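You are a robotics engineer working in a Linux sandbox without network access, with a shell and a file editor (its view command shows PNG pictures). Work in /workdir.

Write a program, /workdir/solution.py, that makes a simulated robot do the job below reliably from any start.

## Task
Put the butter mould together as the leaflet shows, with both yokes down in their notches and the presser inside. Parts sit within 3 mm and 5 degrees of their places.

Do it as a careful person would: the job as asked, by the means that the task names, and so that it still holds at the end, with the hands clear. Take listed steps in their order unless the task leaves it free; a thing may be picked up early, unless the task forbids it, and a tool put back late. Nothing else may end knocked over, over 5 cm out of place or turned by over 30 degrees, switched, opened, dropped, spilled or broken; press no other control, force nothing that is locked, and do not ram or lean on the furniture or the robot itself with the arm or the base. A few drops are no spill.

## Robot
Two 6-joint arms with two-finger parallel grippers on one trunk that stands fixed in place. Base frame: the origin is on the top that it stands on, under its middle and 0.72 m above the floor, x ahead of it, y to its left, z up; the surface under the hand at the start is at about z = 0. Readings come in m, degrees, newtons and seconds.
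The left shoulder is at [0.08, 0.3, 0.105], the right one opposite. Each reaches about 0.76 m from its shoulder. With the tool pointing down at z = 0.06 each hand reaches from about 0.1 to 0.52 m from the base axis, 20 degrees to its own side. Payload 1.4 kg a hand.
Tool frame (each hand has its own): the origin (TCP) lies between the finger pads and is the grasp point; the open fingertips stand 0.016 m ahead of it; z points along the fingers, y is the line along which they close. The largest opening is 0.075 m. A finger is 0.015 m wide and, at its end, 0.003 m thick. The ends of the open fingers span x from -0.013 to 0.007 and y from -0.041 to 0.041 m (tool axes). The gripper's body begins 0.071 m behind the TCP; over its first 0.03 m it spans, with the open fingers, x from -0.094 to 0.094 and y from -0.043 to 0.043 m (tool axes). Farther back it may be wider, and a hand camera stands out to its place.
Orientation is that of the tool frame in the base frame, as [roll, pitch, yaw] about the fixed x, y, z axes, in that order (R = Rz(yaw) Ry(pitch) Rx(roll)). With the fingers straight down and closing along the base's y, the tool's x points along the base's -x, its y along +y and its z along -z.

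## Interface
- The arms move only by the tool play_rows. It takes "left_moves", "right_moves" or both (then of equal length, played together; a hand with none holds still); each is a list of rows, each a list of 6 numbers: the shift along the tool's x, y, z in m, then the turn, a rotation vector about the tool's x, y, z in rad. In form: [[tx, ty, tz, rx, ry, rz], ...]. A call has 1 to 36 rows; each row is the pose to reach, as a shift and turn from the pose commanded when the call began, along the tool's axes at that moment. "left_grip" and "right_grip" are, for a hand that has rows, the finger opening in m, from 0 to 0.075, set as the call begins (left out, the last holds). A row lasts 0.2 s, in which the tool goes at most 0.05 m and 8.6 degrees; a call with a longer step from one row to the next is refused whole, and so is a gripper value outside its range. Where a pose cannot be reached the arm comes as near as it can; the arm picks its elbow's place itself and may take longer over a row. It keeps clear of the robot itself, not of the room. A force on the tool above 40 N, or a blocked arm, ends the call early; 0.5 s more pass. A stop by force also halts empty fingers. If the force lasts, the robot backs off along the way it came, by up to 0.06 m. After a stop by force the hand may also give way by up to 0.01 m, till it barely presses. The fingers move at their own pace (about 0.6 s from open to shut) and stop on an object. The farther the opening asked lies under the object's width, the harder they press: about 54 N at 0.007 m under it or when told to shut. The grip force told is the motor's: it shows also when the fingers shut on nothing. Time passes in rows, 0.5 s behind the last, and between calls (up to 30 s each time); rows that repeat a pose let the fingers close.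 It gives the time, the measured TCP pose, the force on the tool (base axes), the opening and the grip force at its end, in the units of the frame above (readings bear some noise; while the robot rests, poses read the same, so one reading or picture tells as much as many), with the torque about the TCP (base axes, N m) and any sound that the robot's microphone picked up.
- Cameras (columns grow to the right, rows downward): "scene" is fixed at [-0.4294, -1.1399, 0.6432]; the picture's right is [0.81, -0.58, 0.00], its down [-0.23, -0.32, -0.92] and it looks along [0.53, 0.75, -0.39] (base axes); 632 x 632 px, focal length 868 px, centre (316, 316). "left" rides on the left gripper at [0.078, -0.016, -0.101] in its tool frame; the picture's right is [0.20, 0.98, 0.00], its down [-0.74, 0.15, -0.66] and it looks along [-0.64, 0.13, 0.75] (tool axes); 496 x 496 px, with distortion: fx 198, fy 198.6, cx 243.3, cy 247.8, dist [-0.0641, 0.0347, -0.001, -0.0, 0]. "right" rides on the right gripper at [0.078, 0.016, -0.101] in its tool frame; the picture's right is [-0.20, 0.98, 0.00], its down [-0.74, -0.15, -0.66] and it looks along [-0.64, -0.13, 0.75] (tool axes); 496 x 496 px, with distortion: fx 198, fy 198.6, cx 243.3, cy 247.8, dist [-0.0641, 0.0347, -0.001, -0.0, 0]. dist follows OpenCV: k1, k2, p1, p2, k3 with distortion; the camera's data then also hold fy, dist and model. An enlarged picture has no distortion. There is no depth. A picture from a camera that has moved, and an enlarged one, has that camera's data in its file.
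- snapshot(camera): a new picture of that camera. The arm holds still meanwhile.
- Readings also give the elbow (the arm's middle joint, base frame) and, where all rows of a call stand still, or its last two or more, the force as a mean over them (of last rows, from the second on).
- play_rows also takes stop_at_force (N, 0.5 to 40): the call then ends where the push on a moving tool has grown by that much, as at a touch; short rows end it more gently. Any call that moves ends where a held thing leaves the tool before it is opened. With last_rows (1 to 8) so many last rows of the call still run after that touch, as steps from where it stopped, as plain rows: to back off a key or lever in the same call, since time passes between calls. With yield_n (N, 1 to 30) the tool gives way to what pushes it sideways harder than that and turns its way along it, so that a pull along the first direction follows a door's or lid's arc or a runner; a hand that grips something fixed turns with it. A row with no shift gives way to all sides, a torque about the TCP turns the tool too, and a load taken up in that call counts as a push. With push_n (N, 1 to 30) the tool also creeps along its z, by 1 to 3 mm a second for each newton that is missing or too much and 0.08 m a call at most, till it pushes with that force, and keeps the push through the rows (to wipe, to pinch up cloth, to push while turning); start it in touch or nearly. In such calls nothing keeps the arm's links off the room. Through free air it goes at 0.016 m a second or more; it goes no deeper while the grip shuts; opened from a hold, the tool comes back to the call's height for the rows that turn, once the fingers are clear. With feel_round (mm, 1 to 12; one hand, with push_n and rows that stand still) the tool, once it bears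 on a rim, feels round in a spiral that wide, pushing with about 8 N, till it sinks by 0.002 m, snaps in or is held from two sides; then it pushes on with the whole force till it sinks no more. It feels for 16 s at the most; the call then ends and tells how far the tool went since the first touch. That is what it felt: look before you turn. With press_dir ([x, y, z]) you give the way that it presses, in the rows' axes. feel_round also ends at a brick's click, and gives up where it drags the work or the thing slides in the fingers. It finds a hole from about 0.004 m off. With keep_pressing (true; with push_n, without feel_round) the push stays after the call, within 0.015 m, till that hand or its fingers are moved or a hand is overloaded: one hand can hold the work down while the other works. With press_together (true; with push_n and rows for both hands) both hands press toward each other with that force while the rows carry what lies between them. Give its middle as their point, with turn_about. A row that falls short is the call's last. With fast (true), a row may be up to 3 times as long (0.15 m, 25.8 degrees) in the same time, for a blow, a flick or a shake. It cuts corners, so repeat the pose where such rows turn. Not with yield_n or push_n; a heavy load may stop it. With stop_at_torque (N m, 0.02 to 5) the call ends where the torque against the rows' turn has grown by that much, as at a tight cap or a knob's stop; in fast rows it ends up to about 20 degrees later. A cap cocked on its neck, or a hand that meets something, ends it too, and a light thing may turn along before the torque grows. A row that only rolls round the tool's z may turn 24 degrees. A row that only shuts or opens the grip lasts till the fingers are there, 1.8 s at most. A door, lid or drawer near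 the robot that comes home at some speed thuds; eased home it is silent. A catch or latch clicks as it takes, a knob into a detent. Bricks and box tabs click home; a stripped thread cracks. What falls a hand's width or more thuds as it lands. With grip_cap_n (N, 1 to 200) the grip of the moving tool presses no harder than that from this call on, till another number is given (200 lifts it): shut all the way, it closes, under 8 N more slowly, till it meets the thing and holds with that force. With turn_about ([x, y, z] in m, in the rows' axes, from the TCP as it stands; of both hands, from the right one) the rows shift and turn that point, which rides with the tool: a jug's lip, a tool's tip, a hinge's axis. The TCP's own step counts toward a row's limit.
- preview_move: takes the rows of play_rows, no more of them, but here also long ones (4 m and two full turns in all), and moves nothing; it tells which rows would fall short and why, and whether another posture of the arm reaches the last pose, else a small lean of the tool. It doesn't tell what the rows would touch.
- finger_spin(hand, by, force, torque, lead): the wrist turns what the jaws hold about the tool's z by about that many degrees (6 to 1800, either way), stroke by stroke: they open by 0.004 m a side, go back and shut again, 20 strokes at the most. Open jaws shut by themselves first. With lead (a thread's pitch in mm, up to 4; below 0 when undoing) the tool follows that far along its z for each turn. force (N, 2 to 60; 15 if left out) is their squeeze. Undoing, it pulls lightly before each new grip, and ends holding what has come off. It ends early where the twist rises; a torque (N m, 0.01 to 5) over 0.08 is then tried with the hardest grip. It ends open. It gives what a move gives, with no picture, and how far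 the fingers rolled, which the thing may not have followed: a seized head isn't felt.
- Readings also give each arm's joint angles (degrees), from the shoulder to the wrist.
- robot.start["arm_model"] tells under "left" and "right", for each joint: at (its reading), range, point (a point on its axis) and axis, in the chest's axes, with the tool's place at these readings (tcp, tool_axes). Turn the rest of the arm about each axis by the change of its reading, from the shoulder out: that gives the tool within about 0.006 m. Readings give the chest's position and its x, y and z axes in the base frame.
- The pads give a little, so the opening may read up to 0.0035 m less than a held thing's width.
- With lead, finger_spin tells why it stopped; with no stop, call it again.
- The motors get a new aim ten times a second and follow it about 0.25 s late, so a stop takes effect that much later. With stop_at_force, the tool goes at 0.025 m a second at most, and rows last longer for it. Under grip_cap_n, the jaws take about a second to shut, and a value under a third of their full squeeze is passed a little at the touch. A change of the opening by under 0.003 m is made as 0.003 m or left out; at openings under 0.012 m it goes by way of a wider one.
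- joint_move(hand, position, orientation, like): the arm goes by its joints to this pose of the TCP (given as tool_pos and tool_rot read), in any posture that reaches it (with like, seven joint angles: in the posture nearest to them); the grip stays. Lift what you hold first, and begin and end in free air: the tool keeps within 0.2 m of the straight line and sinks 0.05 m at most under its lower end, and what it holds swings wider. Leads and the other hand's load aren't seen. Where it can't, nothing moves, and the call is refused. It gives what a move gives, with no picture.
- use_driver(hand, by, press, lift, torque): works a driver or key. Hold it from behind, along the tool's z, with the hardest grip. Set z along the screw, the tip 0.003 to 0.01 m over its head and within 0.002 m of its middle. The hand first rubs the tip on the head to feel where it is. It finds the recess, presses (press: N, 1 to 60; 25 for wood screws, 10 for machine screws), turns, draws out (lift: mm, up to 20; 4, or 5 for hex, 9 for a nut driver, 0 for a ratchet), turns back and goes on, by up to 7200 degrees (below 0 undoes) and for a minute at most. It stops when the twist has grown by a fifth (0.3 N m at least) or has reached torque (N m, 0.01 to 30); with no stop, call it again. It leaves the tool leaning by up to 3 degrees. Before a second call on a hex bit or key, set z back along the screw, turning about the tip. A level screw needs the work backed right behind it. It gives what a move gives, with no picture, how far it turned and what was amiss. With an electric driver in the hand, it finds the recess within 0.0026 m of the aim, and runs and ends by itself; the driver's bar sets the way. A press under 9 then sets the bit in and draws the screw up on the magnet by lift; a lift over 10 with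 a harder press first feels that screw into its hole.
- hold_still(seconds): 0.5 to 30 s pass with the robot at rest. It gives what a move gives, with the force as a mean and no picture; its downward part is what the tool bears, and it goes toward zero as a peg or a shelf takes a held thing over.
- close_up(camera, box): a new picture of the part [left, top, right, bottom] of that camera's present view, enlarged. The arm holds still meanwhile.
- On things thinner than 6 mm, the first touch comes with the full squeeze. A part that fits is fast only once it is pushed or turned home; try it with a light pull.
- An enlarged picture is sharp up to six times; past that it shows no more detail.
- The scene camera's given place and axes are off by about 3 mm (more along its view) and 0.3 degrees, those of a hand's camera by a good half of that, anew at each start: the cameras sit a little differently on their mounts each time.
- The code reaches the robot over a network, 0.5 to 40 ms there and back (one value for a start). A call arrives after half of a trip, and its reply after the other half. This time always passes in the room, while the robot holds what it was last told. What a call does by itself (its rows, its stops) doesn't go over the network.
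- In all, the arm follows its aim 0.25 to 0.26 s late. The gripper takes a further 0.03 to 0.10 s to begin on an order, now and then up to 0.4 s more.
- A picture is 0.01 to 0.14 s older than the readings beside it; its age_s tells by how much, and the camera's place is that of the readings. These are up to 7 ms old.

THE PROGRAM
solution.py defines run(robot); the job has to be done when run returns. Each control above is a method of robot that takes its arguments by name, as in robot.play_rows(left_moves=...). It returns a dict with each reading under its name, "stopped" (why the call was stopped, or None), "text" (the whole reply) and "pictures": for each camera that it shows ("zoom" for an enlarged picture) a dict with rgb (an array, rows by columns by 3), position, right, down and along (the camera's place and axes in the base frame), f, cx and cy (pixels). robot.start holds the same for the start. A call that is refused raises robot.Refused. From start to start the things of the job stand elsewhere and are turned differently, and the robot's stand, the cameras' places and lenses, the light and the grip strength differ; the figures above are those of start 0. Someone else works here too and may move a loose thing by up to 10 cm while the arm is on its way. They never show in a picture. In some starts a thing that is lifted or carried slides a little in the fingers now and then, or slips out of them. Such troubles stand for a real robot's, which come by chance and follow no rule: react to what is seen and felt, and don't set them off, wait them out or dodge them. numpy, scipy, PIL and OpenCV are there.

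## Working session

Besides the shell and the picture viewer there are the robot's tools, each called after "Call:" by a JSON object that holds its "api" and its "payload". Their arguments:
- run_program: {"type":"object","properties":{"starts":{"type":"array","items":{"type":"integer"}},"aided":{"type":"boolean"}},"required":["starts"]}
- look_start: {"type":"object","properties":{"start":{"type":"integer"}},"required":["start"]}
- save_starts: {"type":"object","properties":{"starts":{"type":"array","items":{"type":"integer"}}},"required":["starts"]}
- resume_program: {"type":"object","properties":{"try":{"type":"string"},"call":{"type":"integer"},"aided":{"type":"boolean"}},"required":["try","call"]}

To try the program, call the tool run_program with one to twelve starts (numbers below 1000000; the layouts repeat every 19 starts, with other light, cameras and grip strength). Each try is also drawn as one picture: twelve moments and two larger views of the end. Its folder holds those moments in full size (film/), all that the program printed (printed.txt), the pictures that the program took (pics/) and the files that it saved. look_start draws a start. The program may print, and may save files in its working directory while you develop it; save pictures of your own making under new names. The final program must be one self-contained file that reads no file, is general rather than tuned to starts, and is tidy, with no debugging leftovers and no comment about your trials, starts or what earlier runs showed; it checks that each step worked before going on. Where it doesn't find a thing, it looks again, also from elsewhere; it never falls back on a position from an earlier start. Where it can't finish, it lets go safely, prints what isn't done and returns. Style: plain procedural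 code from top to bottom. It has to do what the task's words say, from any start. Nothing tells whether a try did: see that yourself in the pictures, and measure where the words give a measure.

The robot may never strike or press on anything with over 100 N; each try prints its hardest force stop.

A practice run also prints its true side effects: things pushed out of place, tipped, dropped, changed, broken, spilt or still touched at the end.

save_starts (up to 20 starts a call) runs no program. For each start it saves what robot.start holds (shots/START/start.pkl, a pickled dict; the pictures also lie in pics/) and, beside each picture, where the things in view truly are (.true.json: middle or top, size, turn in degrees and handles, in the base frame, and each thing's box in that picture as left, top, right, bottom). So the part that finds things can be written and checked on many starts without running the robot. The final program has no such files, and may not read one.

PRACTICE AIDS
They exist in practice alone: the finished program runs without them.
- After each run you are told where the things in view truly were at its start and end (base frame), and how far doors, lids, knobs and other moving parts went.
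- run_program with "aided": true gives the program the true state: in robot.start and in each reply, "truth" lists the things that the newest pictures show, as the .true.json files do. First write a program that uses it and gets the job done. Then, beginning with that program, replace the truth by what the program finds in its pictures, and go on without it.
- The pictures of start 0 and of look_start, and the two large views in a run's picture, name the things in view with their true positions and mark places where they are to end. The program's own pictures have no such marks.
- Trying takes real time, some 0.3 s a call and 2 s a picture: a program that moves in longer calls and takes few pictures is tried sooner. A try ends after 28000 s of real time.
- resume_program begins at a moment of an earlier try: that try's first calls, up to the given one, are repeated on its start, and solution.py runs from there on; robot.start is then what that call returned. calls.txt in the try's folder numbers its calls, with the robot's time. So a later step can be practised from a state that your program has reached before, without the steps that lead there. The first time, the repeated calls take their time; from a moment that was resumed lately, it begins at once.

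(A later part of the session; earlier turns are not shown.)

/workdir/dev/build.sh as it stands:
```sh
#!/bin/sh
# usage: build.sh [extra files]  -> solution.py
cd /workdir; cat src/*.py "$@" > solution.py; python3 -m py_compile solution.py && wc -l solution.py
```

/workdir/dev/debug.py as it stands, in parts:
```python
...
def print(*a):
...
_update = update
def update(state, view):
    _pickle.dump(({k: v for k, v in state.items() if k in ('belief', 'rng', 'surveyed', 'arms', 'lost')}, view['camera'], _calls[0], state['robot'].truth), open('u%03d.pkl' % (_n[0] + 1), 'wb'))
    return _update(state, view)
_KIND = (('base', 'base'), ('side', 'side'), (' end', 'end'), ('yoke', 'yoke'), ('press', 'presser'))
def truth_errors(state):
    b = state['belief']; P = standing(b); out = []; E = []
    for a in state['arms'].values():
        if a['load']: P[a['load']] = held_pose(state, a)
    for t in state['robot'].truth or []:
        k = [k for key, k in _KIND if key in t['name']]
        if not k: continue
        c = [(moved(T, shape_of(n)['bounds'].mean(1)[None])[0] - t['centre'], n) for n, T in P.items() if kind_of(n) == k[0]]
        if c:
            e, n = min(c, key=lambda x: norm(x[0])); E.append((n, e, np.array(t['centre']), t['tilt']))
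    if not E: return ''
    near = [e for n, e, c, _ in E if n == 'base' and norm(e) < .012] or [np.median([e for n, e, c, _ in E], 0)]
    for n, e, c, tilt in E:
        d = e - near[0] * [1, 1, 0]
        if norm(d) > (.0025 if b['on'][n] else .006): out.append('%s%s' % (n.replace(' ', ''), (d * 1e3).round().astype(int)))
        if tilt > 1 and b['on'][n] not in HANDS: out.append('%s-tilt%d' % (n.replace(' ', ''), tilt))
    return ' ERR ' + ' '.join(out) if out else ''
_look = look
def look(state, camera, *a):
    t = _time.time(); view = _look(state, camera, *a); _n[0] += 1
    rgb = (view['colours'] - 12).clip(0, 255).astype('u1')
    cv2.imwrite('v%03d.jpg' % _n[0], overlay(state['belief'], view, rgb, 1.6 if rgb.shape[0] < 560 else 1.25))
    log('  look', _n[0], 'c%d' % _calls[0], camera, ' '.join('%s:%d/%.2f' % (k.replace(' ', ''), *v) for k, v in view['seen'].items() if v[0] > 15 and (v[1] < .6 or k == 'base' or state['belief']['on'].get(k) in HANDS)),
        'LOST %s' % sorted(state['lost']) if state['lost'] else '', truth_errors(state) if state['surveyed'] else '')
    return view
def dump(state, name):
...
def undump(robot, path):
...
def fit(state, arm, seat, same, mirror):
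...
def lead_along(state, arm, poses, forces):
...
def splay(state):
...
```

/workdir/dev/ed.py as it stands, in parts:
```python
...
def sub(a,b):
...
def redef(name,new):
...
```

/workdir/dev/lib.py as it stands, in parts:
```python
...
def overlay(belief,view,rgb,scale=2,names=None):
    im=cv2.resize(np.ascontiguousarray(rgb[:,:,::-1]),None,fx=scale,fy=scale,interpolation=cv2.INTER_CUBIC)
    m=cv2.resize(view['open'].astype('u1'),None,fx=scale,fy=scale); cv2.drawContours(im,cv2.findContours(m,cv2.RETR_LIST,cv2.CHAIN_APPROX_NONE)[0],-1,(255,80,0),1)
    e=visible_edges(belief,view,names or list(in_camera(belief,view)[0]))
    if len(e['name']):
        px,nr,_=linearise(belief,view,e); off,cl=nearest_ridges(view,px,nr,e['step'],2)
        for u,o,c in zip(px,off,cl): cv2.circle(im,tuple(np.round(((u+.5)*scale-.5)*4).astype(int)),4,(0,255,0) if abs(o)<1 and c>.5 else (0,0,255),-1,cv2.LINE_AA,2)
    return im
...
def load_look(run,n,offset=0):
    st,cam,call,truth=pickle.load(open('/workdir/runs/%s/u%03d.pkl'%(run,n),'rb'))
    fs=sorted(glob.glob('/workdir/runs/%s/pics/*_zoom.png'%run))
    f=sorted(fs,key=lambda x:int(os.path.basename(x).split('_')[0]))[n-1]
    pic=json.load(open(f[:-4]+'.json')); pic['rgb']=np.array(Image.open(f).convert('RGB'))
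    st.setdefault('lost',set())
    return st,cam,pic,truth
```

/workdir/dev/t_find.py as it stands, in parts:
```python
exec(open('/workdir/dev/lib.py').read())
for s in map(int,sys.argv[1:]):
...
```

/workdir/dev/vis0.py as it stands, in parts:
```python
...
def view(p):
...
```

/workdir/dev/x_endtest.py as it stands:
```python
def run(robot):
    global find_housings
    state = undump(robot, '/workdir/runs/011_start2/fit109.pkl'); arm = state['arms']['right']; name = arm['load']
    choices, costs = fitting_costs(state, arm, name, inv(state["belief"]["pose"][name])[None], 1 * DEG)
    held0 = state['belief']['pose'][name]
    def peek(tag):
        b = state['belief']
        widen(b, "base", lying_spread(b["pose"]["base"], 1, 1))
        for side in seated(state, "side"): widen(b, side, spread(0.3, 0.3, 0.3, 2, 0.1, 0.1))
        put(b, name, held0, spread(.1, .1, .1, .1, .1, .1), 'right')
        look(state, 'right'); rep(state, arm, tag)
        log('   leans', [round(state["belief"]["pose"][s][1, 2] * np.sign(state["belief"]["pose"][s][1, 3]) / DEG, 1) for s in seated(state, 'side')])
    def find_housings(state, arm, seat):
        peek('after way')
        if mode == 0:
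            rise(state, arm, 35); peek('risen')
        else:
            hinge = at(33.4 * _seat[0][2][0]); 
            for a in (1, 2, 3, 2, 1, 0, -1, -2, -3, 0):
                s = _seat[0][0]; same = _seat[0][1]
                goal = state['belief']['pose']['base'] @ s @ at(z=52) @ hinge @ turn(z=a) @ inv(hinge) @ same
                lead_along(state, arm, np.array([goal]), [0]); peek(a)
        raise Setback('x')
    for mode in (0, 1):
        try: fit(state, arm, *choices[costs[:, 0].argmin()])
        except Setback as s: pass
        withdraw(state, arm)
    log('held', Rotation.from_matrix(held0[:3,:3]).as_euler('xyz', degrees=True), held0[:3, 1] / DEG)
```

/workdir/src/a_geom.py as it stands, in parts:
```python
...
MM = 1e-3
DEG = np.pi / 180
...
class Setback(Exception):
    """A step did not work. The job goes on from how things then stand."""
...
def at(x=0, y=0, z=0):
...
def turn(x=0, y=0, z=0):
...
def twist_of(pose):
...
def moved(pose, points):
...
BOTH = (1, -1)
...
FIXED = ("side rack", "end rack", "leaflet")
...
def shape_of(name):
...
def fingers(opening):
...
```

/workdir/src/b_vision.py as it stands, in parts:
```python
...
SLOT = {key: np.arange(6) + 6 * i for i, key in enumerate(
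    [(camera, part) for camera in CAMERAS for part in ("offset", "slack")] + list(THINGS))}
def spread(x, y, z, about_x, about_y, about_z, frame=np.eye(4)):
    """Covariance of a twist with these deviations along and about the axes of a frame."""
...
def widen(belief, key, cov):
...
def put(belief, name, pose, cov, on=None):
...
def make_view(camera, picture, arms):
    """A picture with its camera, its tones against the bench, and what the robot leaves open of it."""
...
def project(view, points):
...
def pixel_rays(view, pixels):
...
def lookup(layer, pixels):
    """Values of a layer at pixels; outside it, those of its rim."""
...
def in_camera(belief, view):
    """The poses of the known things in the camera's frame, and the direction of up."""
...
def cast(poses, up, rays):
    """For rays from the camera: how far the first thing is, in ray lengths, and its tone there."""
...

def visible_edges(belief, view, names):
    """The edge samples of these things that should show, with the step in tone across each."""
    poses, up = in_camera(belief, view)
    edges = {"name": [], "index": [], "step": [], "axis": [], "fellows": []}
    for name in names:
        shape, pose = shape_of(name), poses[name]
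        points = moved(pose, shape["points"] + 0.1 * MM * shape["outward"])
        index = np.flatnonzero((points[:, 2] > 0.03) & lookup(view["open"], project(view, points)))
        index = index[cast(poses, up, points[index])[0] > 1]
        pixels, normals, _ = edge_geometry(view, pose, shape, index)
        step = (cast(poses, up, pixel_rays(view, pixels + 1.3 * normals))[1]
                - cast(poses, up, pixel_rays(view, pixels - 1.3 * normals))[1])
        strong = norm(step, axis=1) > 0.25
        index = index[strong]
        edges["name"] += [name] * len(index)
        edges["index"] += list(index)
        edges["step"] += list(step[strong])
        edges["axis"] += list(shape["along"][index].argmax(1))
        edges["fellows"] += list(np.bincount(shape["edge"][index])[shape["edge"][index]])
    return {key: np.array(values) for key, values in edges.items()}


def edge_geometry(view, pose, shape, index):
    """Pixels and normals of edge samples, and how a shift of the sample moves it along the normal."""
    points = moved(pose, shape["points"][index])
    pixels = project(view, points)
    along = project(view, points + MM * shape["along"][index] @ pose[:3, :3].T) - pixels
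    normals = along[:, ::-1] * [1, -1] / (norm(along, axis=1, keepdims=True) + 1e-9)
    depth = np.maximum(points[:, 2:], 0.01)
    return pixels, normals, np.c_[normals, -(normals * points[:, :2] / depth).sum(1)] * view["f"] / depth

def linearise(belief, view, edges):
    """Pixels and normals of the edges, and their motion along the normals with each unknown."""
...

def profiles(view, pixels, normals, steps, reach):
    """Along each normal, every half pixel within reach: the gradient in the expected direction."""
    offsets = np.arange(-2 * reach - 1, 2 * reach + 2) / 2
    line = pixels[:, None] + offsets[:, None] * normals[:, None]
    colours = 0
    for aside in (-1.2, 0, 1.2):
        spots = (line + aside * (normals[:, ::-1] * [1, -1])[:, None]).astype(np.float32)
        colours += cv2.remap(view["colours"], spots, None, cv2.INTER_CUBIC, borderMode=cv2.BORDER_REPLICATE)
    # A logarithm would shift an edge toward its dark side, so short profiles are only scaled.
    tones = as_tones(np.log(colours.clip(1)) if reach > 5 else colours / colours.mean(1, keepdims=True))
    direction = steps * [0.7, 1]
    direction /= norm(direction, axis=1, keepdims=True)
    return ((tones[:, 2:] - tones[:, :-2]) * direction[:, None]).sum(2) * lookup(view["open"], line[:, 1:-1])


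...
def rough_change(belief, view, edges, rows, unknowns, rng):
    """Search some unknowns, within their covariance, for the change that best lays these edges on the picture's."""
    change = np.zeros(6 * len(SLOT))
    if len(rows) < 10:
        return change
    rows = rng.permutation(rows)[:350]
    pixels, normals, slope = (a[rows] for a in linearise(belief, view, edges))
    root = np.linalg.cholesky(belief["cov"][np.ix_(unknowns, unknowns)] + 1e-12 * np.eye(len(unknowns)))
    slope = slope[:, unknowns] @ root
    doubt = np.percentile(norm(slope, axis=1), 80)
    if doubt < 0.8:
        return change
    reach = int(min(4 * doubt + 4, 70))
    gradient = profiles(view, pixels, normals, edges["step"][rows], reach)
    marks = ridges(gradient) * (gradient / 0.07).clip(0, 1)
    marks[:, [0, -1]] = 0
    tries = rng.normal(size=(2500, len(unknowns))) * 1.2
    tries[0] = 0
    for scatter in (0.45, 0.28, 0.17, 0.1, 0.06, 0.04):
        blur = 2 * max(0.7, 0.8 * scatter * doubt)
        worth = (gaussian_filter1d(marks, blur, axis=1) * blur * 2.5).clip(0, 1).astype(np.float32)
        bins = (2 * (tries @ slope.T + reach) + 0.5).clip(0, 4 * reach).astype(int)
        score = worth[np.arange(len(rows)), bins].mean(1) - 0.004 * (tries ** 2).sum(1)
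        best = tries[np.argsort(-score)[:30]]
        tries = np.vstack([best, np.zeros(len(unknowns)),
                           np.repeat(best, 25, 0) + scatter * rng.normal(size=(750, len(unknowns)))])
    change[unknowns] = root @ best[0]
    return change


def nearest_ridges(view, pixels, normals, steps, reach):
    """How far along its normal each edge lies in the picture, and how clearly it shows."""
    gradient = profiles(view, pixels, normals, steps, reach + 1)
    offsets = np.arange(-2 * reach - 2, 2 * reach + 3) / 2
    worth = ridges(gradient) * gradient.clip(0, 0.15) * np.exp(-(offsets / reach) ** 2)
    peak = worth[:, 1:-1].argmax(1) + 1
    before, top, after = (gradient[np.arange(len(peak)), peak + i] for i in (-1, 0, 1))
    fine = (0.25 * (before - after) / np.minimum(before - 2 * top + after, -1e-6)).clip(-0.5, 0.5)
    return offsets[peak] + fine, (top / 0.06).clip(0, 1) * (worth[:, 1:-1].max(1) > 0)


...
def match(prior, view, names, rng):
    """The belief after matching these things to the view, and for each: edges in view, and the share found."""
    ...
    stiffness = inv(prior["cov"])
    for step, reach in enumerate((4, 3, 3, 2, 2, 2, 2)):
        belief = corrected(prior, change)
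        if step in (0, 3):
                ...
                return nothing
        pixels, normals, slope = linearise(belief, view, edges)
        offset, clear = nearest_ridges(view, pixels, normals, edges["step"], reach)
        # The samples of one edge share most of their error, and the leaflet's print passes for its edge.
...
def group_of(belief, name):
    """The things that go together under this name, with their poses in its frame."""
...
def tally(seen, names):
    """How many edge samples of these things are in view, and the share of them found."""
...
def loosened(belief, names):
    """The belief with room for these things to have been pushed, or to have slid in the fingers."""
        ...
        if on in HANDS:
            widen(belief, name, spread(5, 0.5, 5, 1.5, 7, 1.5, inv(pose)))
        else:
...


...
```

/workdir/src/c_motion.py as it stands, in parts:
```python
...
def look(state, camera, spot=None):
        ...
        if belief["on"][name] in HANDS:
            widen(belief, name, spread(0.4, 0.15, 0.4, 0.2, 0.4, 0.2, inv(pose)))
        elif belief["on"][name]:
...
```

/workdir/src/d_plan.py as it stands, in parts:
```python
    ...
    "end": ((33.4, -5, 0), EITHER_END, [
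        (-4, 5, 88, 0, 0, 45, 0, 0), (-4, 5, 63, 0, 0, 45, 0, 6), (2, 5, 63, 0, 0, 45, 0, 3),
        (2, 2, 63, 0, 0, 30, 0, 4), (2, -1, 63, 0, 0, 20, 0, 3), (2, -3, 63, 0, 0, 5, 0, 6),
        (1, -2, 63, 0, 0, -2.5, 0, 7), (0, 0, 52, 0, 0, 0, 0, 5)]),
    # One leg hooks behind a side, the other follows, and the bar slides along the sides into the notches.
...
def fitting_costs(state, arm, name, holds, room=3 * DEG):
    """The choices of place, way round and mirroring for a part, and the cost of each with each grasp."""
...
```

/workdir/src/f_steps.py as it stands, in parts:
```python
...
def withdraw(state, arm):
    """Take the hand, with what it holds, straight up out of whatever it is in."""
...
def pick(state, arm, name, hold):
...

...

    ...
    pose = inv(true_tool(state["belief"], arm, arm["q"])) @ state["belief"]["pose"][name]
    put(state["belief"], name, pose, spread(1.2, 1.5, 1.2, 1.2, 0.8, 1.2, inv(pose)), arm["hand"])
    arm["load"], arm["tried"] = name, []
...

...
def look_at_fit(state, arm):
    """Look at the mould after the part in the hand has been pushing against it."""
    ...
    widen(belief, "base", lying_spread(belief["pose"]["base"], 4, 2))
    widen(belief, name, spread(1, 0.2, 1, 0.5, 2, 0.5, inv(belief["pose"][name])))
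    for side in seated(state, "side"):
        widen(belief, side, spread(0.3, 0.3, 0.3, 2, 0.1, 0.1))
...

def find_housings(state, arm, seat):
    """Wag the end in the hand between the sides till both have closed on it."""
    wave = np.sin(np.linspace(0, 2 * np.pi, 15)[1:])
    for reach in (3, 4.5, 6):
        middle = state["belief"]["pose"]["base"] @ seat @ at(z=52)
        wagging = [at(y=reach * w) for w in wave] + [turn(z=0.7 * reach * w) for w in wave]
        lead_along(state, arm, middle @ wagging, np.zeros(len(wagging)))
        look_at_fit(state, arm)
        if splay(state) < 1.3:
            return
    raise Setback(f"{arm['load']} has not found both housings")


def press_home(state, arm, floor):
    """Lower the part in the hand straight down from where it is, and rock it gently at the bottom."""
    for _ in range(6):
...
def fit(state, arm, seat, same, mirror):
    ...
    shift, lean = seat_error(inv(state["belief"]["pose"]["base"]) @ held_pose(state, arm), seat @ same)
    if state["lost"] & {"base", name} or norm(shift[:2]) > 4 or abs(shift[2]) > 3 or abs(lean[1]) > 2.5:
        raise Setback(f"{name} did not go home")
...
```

View /workdir/dev/a.png

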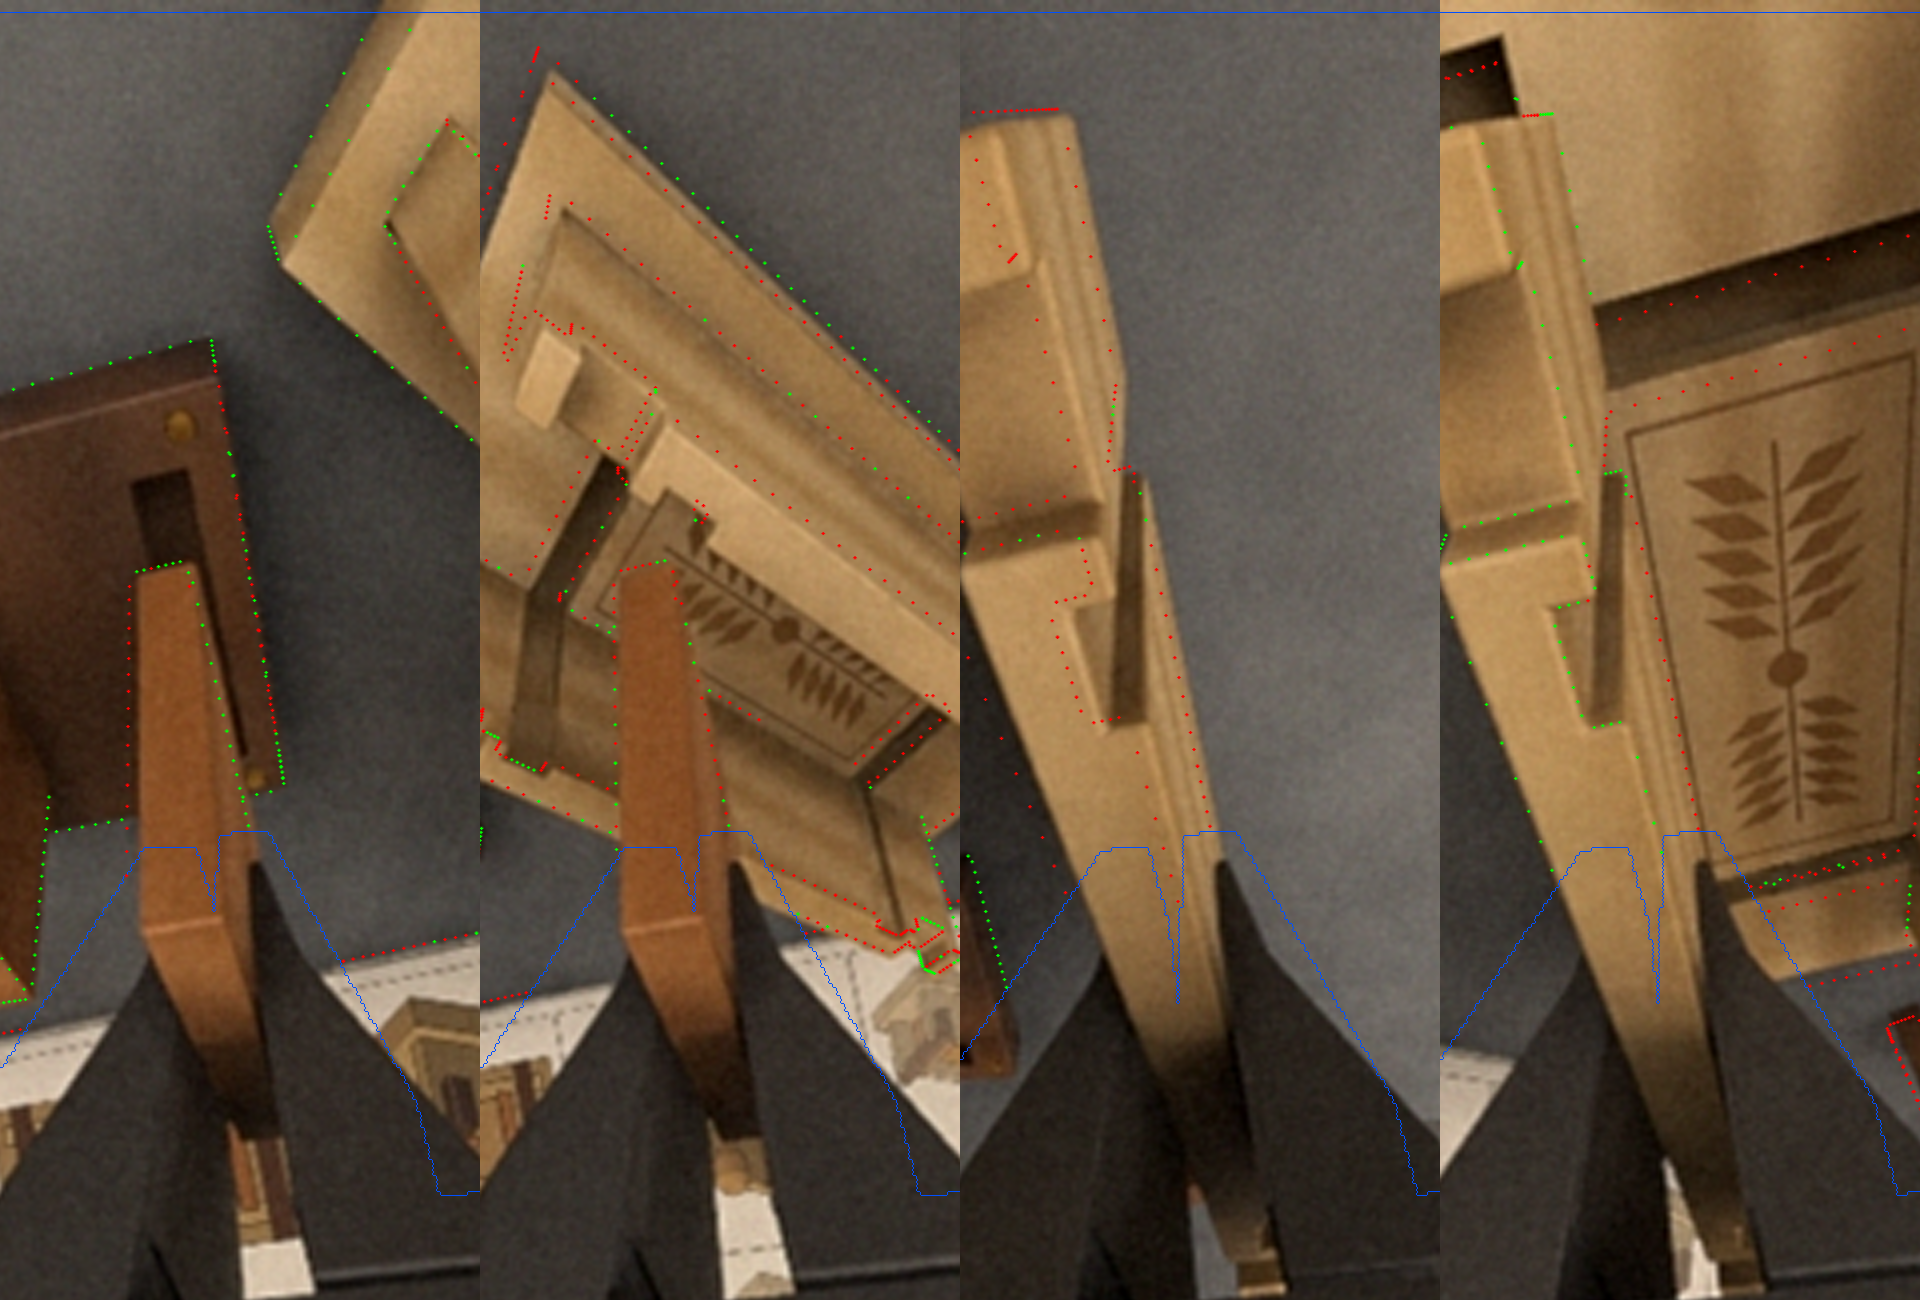

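```bash
cd /workdir; python3 - <<'E'
import sys; sys.path.insert(0,'/workdir/dev')
from ed import *
redef('visible_edges','''
def visible_edges(belief, view, names):
    """The edge samples of these things that should show, with the step in tone across each."""
    poses, up = in_camera(belief, view)
    edges = {"name": [], "index": [], "step": [], "axis": [], "fellows": [], "own": []}
    for name in names:
        shape, pose = shape_of(name), poses[name]
        points = moved(pose, shape["points"] + 0.1 * MM * shape["outward"])
        pixels = project(view, points)
        # The near half of what a hand holds lies before its fingers.
        own = (belief["on"][name] == view["camera"]) & (moved(belief["pose"][name], shape["points"])[:, 0] > 15 * MM)
        own &= ((pixels > 8) & (pixels < len(view["open"]) - 8)).all(1)
        index = np.flatnonzero((points[:, 2] > 0.03) & (own | lookup(view["open"], pixels)))
        index = index[cast(poses, up, points[index])[0] > 1]
        pixels, normals, _ = edge_geometry(view, pose, shape, index)
        step = np.zeros((len(index), 2))
        for shown, scene in ((True, poses), (False, {name: pose})):
            rows = lookup(view["open"], pixels) == shown
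            for way in BOTH:
                step[rows] += way * cast(scene, up, pixel_rays(view, (pixels + way * 1.3 * normals)[rows]))[1]
        strong = norm(step, axis=1) > 0.25
        index = index[strong]
        edges["name"] += [name] * len(index)
        edges["index"] += list(index)
        edges["step"] += list(step[strong])
        edges["axis"] += list(shape["along"][index].argmax(1))
        edges["fellows"] += list(np.bincount(shape["edge"][index])[shape["edge"][index]])
        edges["own"] += list(own[index])
    return {key: np.array(values) for key, values in edges.items()}
''')
sub('''def profiles(view, pixels, normals, steps, reach):''','''def profiles(view, edges, pixels, normals, reach):''')
sub('''    direction = steps * [0.7, 1]
''','''    direction = edges["step"] * [0.7, 1]
''')
sub('''    return ((tones[:, 2:] - tones[:, :-2]) * direction[:, None]).sum(2) * lookup(view["open"], line[:, 1:-1])
''','''    shown = lookup(view["open"], line[:, 1:-1]) | edges["own"][:, None]
    return ((tones[:, 2:] - tones[:, :-2]) * direction[:, None]).sum(2) * shown
''')
sub('''    pixels, normals, slope = (a[rows] for a in linearise(belief, view, edges))
''','''    edges = {key: values[rows] for key, values in edges.items()}
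    pixels, normals, slope = linearise(belief, view, edges)
''')
sub('''profiles(view, pixels, normals, edges["step"][rows], reach)''','''profiles(view, edges, pixels, normals, reach)''')
sub('''.mean(1) - 0.004 * (tries ** 2).sum(1)''','''.mean(1) - 1.4 * (tries ** 2).sum(1) / len(rows)''')
sub('''def nearest_ridges(view, pixels, normals, steps, reach):''','''def nearest_ridges(view, edges, pixels, normals, reach):''')
sub('''profiles(view, pixels, normals, steps, reach + 1)''','''profiles(view, edges, pixels, normals, reach + 1)''')
sub('''nearest_ridges(view, pixels, normals, edges["step"], reach)''','''nearest_ridges(view, edges, pixels, normals, reach)''')
sub('''widen(belief, name, spread(5, 0.5, 5, 1.5, 7, 1.5, inv(pose)))''','''widen(belief, name, spread(5, 0, 5, 0, 7, 0, inv(pose)))''')
sub('''spread(0.4, 0.15, 0.4, 0.2, 0.4, 0.2, inv(pose))''','''spread(0.2, 0.05, 0.2, 0.05, 0.2, 0.05, inv(pose))''')
E
sed -i "s/nearest_ridges(view,px,nr,e\['step'\],2)/nearest_ridges(view,e,px,nr,2)/" dev/lib.py dev/overlay.py; grep -n nearest_ridges dev/*.py | cut -c1-60
cat > dev/t1.py <<'E'
exec(open('/workdir/dev/lib.py').read())
# held-part looks: match under tight and loose priors, starting from the grasp-time pose
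for run in ('011_start2','011_start4'):
    ref={}
    for n in range(8,70):
        if not os.path.exists('runs/%s/u%03d.pkl'%(run,n)) or (run=='011_start2' and n>39): break
        st,cam,pic,truth=load_look(run,n); b=st['belief']
        held=[(h,a['load']) for h,a in st['arms'].items() if a['load']]
        if not held: ref={}; continue
        h,name=held[0]
        if cam!=h: continue
        if name not in ref:
            p=b['pose'][name].copy(); raw=twist_of(inv(p))
            # snap
            e=p[:3,1]*np.sign(p[1,1]); 
            if name!='presser': p[:3,:3]=Rotation.from_rotvec(np.cross(e,[0,1,0])).as_matrix()@p[:3,:3]; p[:3,3]=b['pose'][name][:3,3]-(p[:3,:3]-b['pose'][name][:3,:3])@inv(b['pose'][name])[:3,3]
            ref[name]=(p,spread(1,1.2,1,.3,.7,.3,inv(p))); print('grasp',name,'axis off',e[[0,2]]/DEG)
        p,c=ref[name]; put(b,name,p,c,h)
        v=make_view(cam,pic,st['arms']); names=[k for k in b['pose'] if k!='leaflet']
        out=[]
        for loose in (0,1):
            bb,seen=match(loosened(b,[name]) if loose else b,v,names,np.random.default_rng(0))
            d=twist_of(bb['pose'][name]@inv(p)); out.append('%d/%.2f %s %s'%(*seen[name],(d[:3]*1e3).round(1),np.degrees(d[3:]).round(1)))
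            if not loose and 'first' not in ref: keep=bb
        if 'first' not in ref: ref['first']=1; ref[name]=(keep['pose'][name],keep['cov'][np.ix_(SLOT[name],SLOT[name])])
        print(run[-1],n,name,' | '.join(out))
E
python3 dev/t1.py
```

```text
dev/lib.py:10:        px,nr,_=linearise(belief,view,e); off,
dev/overlay.py:6:        px,nr,_=linearise(belief,view,e); o
grasp side 2 axis off [-0.06 -0.17]
2 10 side 2 147/0.88 [ 0.3  0.8 -0.8] [ 0.2  0.2 -0. ] | 147/0.89 [ 0.3  0.8 -0.9] [ 0.2  0.2 -0. ]
2 11 side 2 91/0.74 [-0.1  0.1 -0.1] [ 0.  -0.1 -0.1] | 93/0.72 [-0.3  0.1 -0.2] [ 0.  -0.3 -0.1]
2 13 side 2 94/0.55 [-0.1 -0.   0.1] [-0.  -0.1 -0. ] | 93/0.58 [ 0.3  0.  -0.5] [-0.  -0.1 -0. ]
grasp side 1 axis off [0.13 0.14]
2 19 side 1 165/0.98 [ 1.2 -0.5 -0.8] [ 0.5  0.1 -0. ] | 165/0.97 [ 1.2 -0.5 -0.9] [ 0.4  0.1 -0. ]
2 20 side 1 164/0.88 [ 0.  -0.  -0.1] [ 0. -0. -0.] | 164/0.89 [ 0. -0.  0.] [ 0.  0. -0.]
grasp side 1 axis off [-0.01 -0.03]
2 24 side 1 163/0.97 [-0.7  1.8 -0.3] [ 0.1 -0.  -0. ] | 163/0.97 [-0.7  1.8 -0.4] [ 0.1 -0.1 -0. ]
2 25 side 1 150/0.77 [-0.   0.  -0.1] [ 0.  -0.1 -0. ] | 151/0.76 [-0.1  0.  -0.1] [ 0.  -0.2 -0. ]
2 27 side 1 116/0.89 [ 0.  -0.1 -0. ] [-0.1  0.   0. ] | 118/0.92 [ 0.1 -0.  -0.2] [-0.1  0.1  0. ]
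grasp end 1 axis off [ 0.05 -0.04]
2 33 end 1 56/0.82 [-0.2  0.9 -0. ] [0.2 0.3 0. ] | 54/0.89 [-1.9  0.5  4.1] [0.1 1.7 0. ]
2 34 end 1 56/0.62 [-0.1  0.1 -0. ] [-0.  -0.1  0. ] | 54/0.80 [-1.3  0.   2.1] [-0.1  0.3 -0. ]
2 36 end 1 56/0.64 [-0.1  0.1  0. ] [-0.  -0.1 -0. ] | 54/0.78 [-1.1  0.   1.9] [-0.1  0.2  0. ]
2 37 end 1 56/0.50 [-0.1  0.   0.1] [ 0.  -0.1 -0. ] | 54/0.74 [-1.2 -0.   2.2] [-0.   0.5 -0. ]
2 38 end 1 14/0.14 [-0.1  0.   0.2] [0.  0.1 0. ] | 14/0.86 [-1.6 -0.   2.8] [-0.   2.1 -0. ]
grasp side 2 axis off [0.19 0.32]
4 12 side 2 156/0.99 [-0.6 -1.5 -0.6] [-0.2  0.1  0. ] | 156/0.98 [-0.6 -1.5 -0.6] [-0.2  0.1  0. ]
4 13 side 2 96/0.90 [0. 0. 0.] [-0.   0.1  0. ] | 99/0.92 [0.2 0.  0.1] [-0.   0.3  0. ]
4 15 side 2 80/0.42 [ 0.   0.1 -0.1] [ 0.  0. -0.] | 95/0.72 [0.  0.  0.8] [0.1 1.  0. ]
grasp side 1 axis off [ 0.15 -0.13]
4 21 side 1 110/0.85 [ 0.  -0.4 -0.8] [-0.4  0.3 -0.1] | 111/0.87 [-0.2 -0.2 -1.8] [-0.3  0.4 -0.1]
4 22 side 1 101/0.66 [ 0.   0.1 -0. ] [-0.  -0.  -0.1] | 102/0.68 [-0.2  0.2 -1. ] [-0.  -0.7 -0.1]
4 24 side 1 60/0.93 [-0.1  0.2 -0.2] [ 0.1  0.1 -0.1] | 62/0.95 [-0.1  0.1  0.5] [ 0.   0.4 -0. ]
grasp end 2 axis off [0.05 0.44]
4 30 end 2 56/0.89 [-0.1 -0.6 -0.1] [0.  0.4 0.1] | 56/0.80 [-0.1 -0.9 -0.3] [-0.   0.4  0.1]
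4 31 end 2 56/0.84 [-0.1 -0.   0.1] [ 0. -0. -0.] | 56/0.84 [-0.3 -0.   0.3] [ 0.  -0.1 -0. ]
4 33 end 2 56/0.84 [-0.1 -0.   0.1] [-0. -0. -0.] | 56/0.82 [-0.3 -0.   0.3] [ 0.  -0.1 -0. ]
4 34 end 2 5/0.60 [-0.  -0.1 -0. ] [-0.1 -0.   0. ] | 11/0.55 [-0.8 -0.  -1.1] [-0.   1.6  0. ]
grasp end 1 axis off [0.02 0.07]
4 40 end 1 53/0.83 [ 0.2 -0.5 -0.1] [ 0.   0.2 -0. ] | 55/0.65 [ 1.  -0.3 -2.2] [-0.  -0.8  0. ]
4 41 end 1 55/0.71 [ 0.  -0.  -0.1] [-0.1 -0.1  0.1] | 55/0.75 [-0.1  0.  -1.4] [-0.  -1.6  0. ]
4 43 end 1 1/1.00 [-0. -0. -0.] [-0.  0.  0.] | 9/0.78 [-0.9  0.  -0.6] [ 0.   1.5 -0. ]
grasp yoke 1 axis off [0.18 0.14]
4 49 yoke 1 55/0.84 [-1.6 -1.4 -0.1] [ 0.  -0.1 -0.1] | 55/0.84 [-2.  -1.5  1. ] [ 0.   0.2 -0.1]
4 50 yoke 1 55/0.42 [-0.   0.  -0.1] [-0.   0.3  0. ] | 56/0.64 [-0.6  0.   1.1] [-0.   2.2  0. ]
4 52 yoke 1 55/0.69 [-0.1  0.1  0.1] [ 0.1  0.3 -0. ] | 55/0.71 [-0.4  0.1  0.4] [ 0.1  1.1 -0. ]
4 53 yoke 1 51/0.41 [-0.1  0.1 -0.1] [0.1 0.3 0. ] | 51/0.39 [-0.6  0.1  0.4] [0.  2.1 0. ]
grasp yoke 2 axis off [-0.08 -0.16]
4 59 yoke 2 68/0.84 [-0.6  1.5 -0.3] [ 0.1 -0.1 -0.1] | 68/0.84 [-0.5  1.4 -1.1] [ 0.1 -0.3 -0.1]
4 60 yoke 2 68/0.93 [-0.   0.1  0. ] [ 0.1 -0.  -0.1] | 68/0.91 [ 0.1  0.1 -0.5] [ 0.1 -0.1 -0.1]
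grasp yoke 2 axis off [-0.07 -0.31]
4 64 yoke 2 69/0.88 [ 0.2 -2.1 -0.3] [-0.1  0.5 -0. ] | 69/0.88 [ 0.3 -2.  -0.7] [-0.   0.5 -0. ]
4 65 yoke 2 69/0.86 [ 0.  -0.1  0.2] [-0.1 -0.1  0.1] | 69/0.86 [ 0.1 -0.1  0.1] [-0.1 -0.2  0.1]
4 67 yoke 2 69/0.83 [ 0.  -0.1  0.2] [-0.1 -0.1  0.1] | 69/0.83 [ 0.1 -0.1  0.2] [-0.1 -0.2  0.1]
4 68 yoke 2 57/0.91 [ 0.  -0.1  0.3] [-0.1 -0.1  0.1] | 57/0.86 [ 0.2 -0.1  0.4] [-0.1 -0.5  0.1]
```

```bash
cd /workdir; python3 - <<'E'
import sys; sys.path.insert(0,'/workdir/dev')
from ed import *
redef('update','''
def update(state, view):
    """Take a view into the belief, and note in it which things it confirms and which it contradicts."""
    prior = state["belief"]
    names = [name for name in prior["pose"] if name != "leaflet" or not state["surveyed"]]

    def share(seen, name):
        return tally(seen, group_of(prior, name))[1]

    def below(limit):
        return [name for name in names if tally(seen, group_of(prior, name))[0] > 20 and share(seen, name) < limit]

    belief, seen = match(prior, view, names, state["rng"])
    doubtful = [name for name in below(0.72) if name not in FIXED]
    if doubtful:
        again = match(loosened(prior, doubtful), view, names, state["rng"])[1]
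        shifted = [name for name in doubtful if share(again, name) > max(share(seen, name) + 0.12, 0.65)]
        if shifted:
            prior = loosened(prior, shifted)
            belief, seen = match(prior, view, names, state["rng"])
    astray = {member for name in below(0.5) for member in group_of(prior, name)}
    if astray:
        belief, again = match(prior, view, [name for name in names if name not in astray], state["rng"])
        seen.update(again)
    state["belief"] = belief
    view["seen"] = seen
    view["confirms"] = {name for name in names if name not in astray and seen[name][0] >= 25}
    view["denies"] = {name for name in astray if seen[name][0] >= 40}
''')
sub('''        (-4, 5, 88, 0, 0, 45, 0, 0), (-4, 5, 63, 0, 0, 45, 0, 6), (2, 5, 63, 0, 0, 45, 0, 3),
        (2, 2, 63, 0, 0, 30, 0, 4), (2, -1, 63, 0, 0, 20, 0, 3), (2, -3, 63, 0, 0, 5, 0, 6),
        (1, -2, 63, 0, 0, -2.5, 0, 7), (0, 0, 52, 0, 0, 0, 0, 5)]),''','''        (-4, 5, 88, 0, 0, 45, 0, 0), (-4, 5, 63, 0, 0, 45, 0, 6), (3, 5, 63, 0, 0, 45, 0, 3),
        (3, 2, 63, 0, 0, 30, 0, 4), (3.5, -1, 63, 0, 0, 20, 0, 3), (3.5, -3, 63, 0, 0, 3, 0, 6),
        (0.5, -3, 61, 0, 0, 2, 0, 3), (0, -2, 58, 0, 0, -3, 0, 7), (0, 0, 54, 0, 0, 0, 0, 4)]),''')
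redef('find_housings','''
def find_housings(state, arm, seat):
    """Wag each edge of the end in the hand along its side, till both sides have closed on it."""
    phases = np.linspace(0, 2 * np.pi, 17)[1:]
    for reach in (0, 1.5, 2.5):
        look_at_fit(state, arm)
        if splay(state) < 1.3:
            return
        wagging = [at(s * (33.4 - reach * np.sin(a / 2))) @ turn(z=(3 + 0.4 * reach) * np.sin(a)) @ at(-s * 33.4)
                   for s in BOTH for a in phases]
        lead_along(state, arm, state["belief"]["pose"]["base"] @ seat @ at(z=52) @ wagging, np.zeros(len(wagging)))
    look_at_fit(state, arm)
    if splay(state) > 1.3:
        raise Setback(f"{arm['load']} has not found both housings")
''')
sub('''    widen(belief, name, spread(1, 0.2, 1, 0.5, 2, 0.5, inv(belief["pose"][name])))
''','''    widen(belief, name, spread(0.5, 0, 0.5, 0, 0.7, 0, inv(belief["pose"][name])))
''')
sub('''norm(shift[:2]) > 4 or abs(shift[2]) > 3 or abs(lean[1]) > 2.5:''','''norm(shift[:2]) > 5 or abs(shift[2]) > 5 or abs(lean[1]) > 3:''')
sub('''pose, spread(1.2, 1.5, 1.2, 1.2, 0.8, 1.2, inv(pose)), arm["hand"])''','''pose, spread(1.2, 1.5, 1.5, 0.6, 0.8, 0.6, inv(pose)), arm["hand"])''')
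E
cat > dev/x_endtest.py <<'E'

def run(robot):
    state = undump(robot, '/workdir/runs/011_start2/fit109.pkl'); arm = state['arms']['right']; name = arm['load']
    choices, costs = fitting_costs(state, arm, name, inv(state["belief"]["pose"][name])[None], 1 * DEG)
    order = [i for i in np.argsort(costs[:, 0]) if np.isfinite(costs[i, 0])]
    global way_of, STEPWISE
    w0 = way_of; rng = np.random.default_rng(1); STEPWISE = True
    for k in range(9):
        err = at(rng.normal() * 1, rng.normal() * 1.5) @ turn(z=rng.normal() * 1) if k > 2 else at()
        way_of = lambda kind, mirror, every=False: (lambda p, f: (err @ p, f))(*w0(kind, mirror, every))
        STEPWISE = k < 3
        try:
            fit(state, arm, *choices[order[k % len(order)]]); print('ok', twist_of(err)[[0, 1, 5]] * [1e3, 1e3, 57])
        except Setback as s: print('setback', s, twist_of(err)[[0, 1, 5]] * [1e3, 1e3, 57])
        withdraw(state, arm)
E
dev/build.sh dev/debug.py dev/x_endtest.py
```

```text
1706 solution.py
```

Call:
{"api": "resume_program", "payload": {"try": "011_start2", "call": 109, "aided": true}}

```text
start 2: the program ran to its end; ended at 599 s after 207 calls; force stops 0; side effects: bm end0 is still touched; picture: runs/014_start2/film.png
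truly, at the start (base frame, m): carved mould base middle [0.299, -0.201, 0.011], turned -135.0 degrees; mould side middle [0.345, 0.118, 0.046], turned 0.0 degrees; mould end middle [0.325, -0.334, 0.046], turned -90.0 degrees; mould yoke middle [0.168, 0.181, 0.019], turned 124.0 degrees; mould side middle [0.345, 0.062, 0.046], turned 0.0 degrees; mould end middle [0.325, -0.386, 0.046], turned -90.0 degrees; mould yoke middle [0.349, -0.02, 0.019], turned -122.0 degrees; butter presser middle [0.303, -0.484, 0.05], turned -167.0 degrees; leaflet middle [0.58, -0.271, 0.133], turned -84.0 degrees; cream crock middle [0.685, 0.35, 0.075], turned -90.0 degrees; butter crock middle [0.695, -0.61, 0.045], turned -90.0 degrees
truly, at the end (base frame, m): carved mould base middle [0.299, -0.198, 0.011], turned -135.0 degrees; mould side middle [0.324, -0.223, 0.05], turned -135.0 degrees; mould end middle [0.348, -0.153, 0.144], turned 45.0 degrees; mould yoke middle [0.168, 0.181, 0.019], turned 124.0 degrees; mould side middle [0.274, -0.172, 0.05], turned 45.0 degrees; mould end middle [0.325, -0.386, 0.046], turned -90.0 degrees; mould yoke middle [0.349, -0.02, 0.019], turned -122.0 degrees; butter presser middle [0.303, -0.484, 0.05], turned -167.0 degrees; leaflet middle [0.58, -0.271, 0.133], turned -84.0 degrees
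[26] setback end 1 has not found both housings [0. 0. 0.]
[51] setback end 1 has not found both housings [0. 0. 0.]
[86] ok [0. 0. 0.]
[106] setback end 1 did not go home [0.3 1.2 0.3]
[124] setback end 1 has not found both housings [-1.3  1.4  0.4]
[145] ok [-0.5  0.9  0.4]
[166] ok [0.3 0.  0.5]
[186] ok [-0.7 -0.2 -0.5]
[205] ok [ 0.6  0.1 -0.3]
```

```bash
cd /workdir; cut -c1-130 runs/014_start2/log.txt | grep -v " led " | sed 's/yoke2\[[^]]*\]//; s/ F .*//' | grep -v "look.*[0-9] *\(ERR *\)\?$"
```

```text
 fit end 1 call 0 right (1, 1) hold [ 0.2 -1.  54.8]
  look 3 c7 right base:325/0.70 end1:54/0.69   ERR end1[ 3  1 -1]
      hover [-3.9  4.7 88.2] [ 0.4 -0.1 44.9]
      (-4, 5, 63, 0, 0, 45, 0) [-3.7  5.1 64.1] [-0.2  0.3 44.9]
      (3, 5, 63, 0, 0, 45, 0) [ 1.7  6.4 63.3] [ 0.2  0.3 45.2]
      (3, 2, 63, 0, 0, 30, 0) [ 1.7  3.6 63.3] [ 0.2  0.3 30.9]
      (3.5, -1, 63, 0, 0, 20, 0) [ 1.5  0.6 63.4] [ 0.3  0.4 20.9]
      (3.5, -3, 63, 0, 0, 3, 0) [ 1.6  0.7 64.1] [0.3 0.5 3.7]
      (0.5, -3, 61, 0, 0, 2, 0) [-0.3  0.4 59.4] [1.  0.2 2.1]
      (0, -2, 58, 0, 0, -3, 0) [-0.   1.3 59.2] [ 0.1  0.2 -2.8]
      (0, 0, 54, 0, 0, 0, 0) [ 0.5  0.  55.7] [-0.3 -0.1  0. ]
      splay 5.7
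      splay 3.2
      splay 5.0
      splay 4.3
      end [ 0.6 -0.4 52.1] [-0.1 -0.1 -0.1]
  base moved [0.2 0.6] -0.0 q [ 20. -19. 120.  70.  16.  65.]
>>> [26] setback end 1 has not found both housings [0. 0. 0.]
 fit end 1 call 28 right (1, 1) hold [-3.  -1.1 56.5]
      hover [-4.   5.5 88.5] [-0.2 -0.1 44.7]
      (-4, 5, 63, 0, 0, 45, 0) [-4.1  4.1 61.7] [-0.1  0.1 44.6]
      (3, 5, 63, 0, 0, 45, 0) [ 3.   7.  64.6] [ 0.7 -0.1 45. ]
      (3, 2, 63, 0, 0, 30, 0) [ 2.8  2.2 64.9] [ 0.2 -0.1 31.2]
      (3.5, -1, 63, 0, 0, 20, 0) [ 3.4  0.2 64.3] [ 0.2 -0.3 21. ]
      (3.5, -3, 63, 0, 0, 3, 0) [ 3.3 -1.7 64.2] [ 0.3 -0.2  3.8]
      (0.5, -3, 61, 0, 0, 2, 0) [ 1.9 -1.7 62.2] [ 0.5 -0.2  2.3]
      (0, -2, 58, 0, 0, -3, 0) [ 1.6 -2.  60.7] [ 0.1 -0.2 -1.8]
      (0, 0, 54, 0, 0, 0, 0) [-0.  -1.1 53.7] [ 0.1  0.1 -0.2]
      splay 2.1
      splay 3.4
      splay 5.0
      splay 5.3
      end [-0.4 -0.2 51. ] [-0.1  0.3 -0.3]
  base moved [ 0.3 -0.1] -0.0 q [29.  7. 97. 70. 16. 75.]
>>> [51] setback end 1 has not found both housings [0. 0. 0.]
 fit end 1 call 53 right (-1, 1) hold [-2.3 -1.2 55.6]
      hover [-4.   5.2 89.8] [-0.4 -0.3 45. ]
      (-4, 5, 63, 0, 0, 45, 0) [-2.8  4.1 60.8] [-0.4 -0.2 44.9]
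      (3, 5, 63, 0, 0, 45, 0) [ 1.9  5.6 62.8] [ 0.  -0.  45.1]
      (3, 2, 63, 0, 0, 30, 0) [ 3.1  1.6 64. ] [-0.1  0.  31.3]
      (3.5, -1, 63, 0, 0, 20, 0) [ 4.3 -0.8 64.5] [ 0.3 -0.1 20. ]
      (3.5, -3, 63, 0, 0, 3, 0) [ 2.6 -2.1 64.5] [0.2 0.3 3.6]
      (0.5, -3, 61, 0, 0, 2, 0) [-0.3 -2.  62.6] [0.4 0.3 2.2]
      (0, -2, 58, 0, 0, -3, 0) [ 0.8 -3.4 61.1] [-0.2 -0.  -2.3]
      (0, 0, 54, 0, 0, 0, 0) [-0.1 -1.5 56.7] [-0.1  0.1 -0.1]
  look 27 c70 right base:208/0.92 siderack:98/0.56 end1:41/0.32 LOST ['end 1'] 
  look 28 c71 scene base:266/0.90 end1:28/0.71   ERR side1-tilt2 end1[ 3 -3  2]
      splay 1.7
      splay 5.3
      splay 3.7
      splay 1.0
      end [3.3 0.8 1.6] [ 0.1 -0.6  0.4]
  base moved [-0.4 -0.6] 0.0 q [  29.   10.  105.   67.  -12. -105.]
>>> [86] ok [0. 0. 0.]
 fit end 1 call 88 right (1, 1) hold [-1.7 -1.1 54. ]
      hover [-3.1  6.4 87.2] [ 0.5 -0.1 45.2]
      splay 2.6
  look 41 c99 right base:239/0.86 end1:39/0.38 LOST ['end 1'] 
  look 42 c100 scene base:255/0.77 LOST ['end 1'] 
      splay 0.7
  look 43 c105 right base:149/0.85 LOST ['end 1'] 
  look 44 c106 scene base:221/0.87 LOST ['end 1'] 
      end [ 0.   0.6 -0.2] [-0.3 -0.2 -0.2]
  base moved [-0.1  0.1] -0.1 q [ 19. -18. 132.  57.  17.  65.]
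>>> [106] setback end 1 did not go home [0.3 1.2 0.3]
 fit end 1 call 108 right (1, 1) hold [-0.1 -1.2 54.3]
      hover [-5.5  6.8 85.8] [ 0.6  0.3 45.5]
      splay 2.3
      splay 2.1
      splay 5.2
      splay 4.6
      end [-0.  -0.4 51.6] [-0.1  0.3 -0.4]
  base moved [ 0.2 -0.1] 0.1 q [29.  7. 96. 70. 17. 75.]
>>> [124] setback end 1 has not found both housings [-1.3  1.4  0.4]
 fit end 1 call 126 right (-1, 1) hold [-2.2 -1.2 55.4]
      hover [-3.7  4.8 90.1] [-0.2  0.2 44.5]
  look 57 c134 right base:208/0.93 end1:40/0.42 LOST ['end 1'] 
      splay 1.5
      splay 0.3
      end [0.6 0.1 0.1] [0.2 0.2 0.5]
  base moved [-0.2 -0.3] -0.0 q [  28.   11.  105.   67.  -13. -106.]
>>> [145] ok [-0.5  0.9  0.4]
 fit end 1 call 147 right (1, 1) hold [-0.7 -1.4 53.9]
      hover [-4.1  3.7 88.9] [-0.1  0.  45.4]
      splay 1.9
      splay 0.0
      end [0.8 0.4 0.7] [-0.4 -0.3  0. ]
  base moved [-0.1  0.2] 0.0 q [ 19. -18. 132.  57.  16.  64.]
>>> [166] ok [0.3 0.  0.5]
 fit end 1 call 168 right (1, 1) hold [ 0.4 -1.4 53.3]
      hover [-4.8  4.  88. ] [ 0.4 -0.4 44.5]
      splay 1.4
      splay 1.0
  look 78 c185 right base:171/0.92   ERR end1[ 2 -3 -1]
  look 79 c186 scene base:244/0.81   ERR end1[ 2 -4 -1]
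      end [ 2.4 -1.2 -0.5] [ 0.4 -0.3 -0.4]
  base moved [ 0.2 -0. ] -0.0 q [ 29.   8. 108.  57.  16.  75.]
>>> [186] ok [-0.7 -0.2 -0.5]
 fit end 1 call 188 right (-1, 1) hold [-1.2 -1.4 54.1]
  look 80 c191 right base:146/0.94 end1:54/0.40 LOST ['end 1'] 
      hover [-5.3  4.2 89.7] [-0.2  0.  45.4]
  look 83 c197 right base:230/0.90 end1:41/0.44 LOST ['end 1'] 
      splay 0.2
      end [-0.4  0.7  0.9] [ 0.4 -0.1  0.5]
  base moved [-0.2 -0.2] -0.0 q [  28.   10.  105.   67.  -14. -106.]
>>> [205] ok [ 0.6  0.1 -0.3]
```

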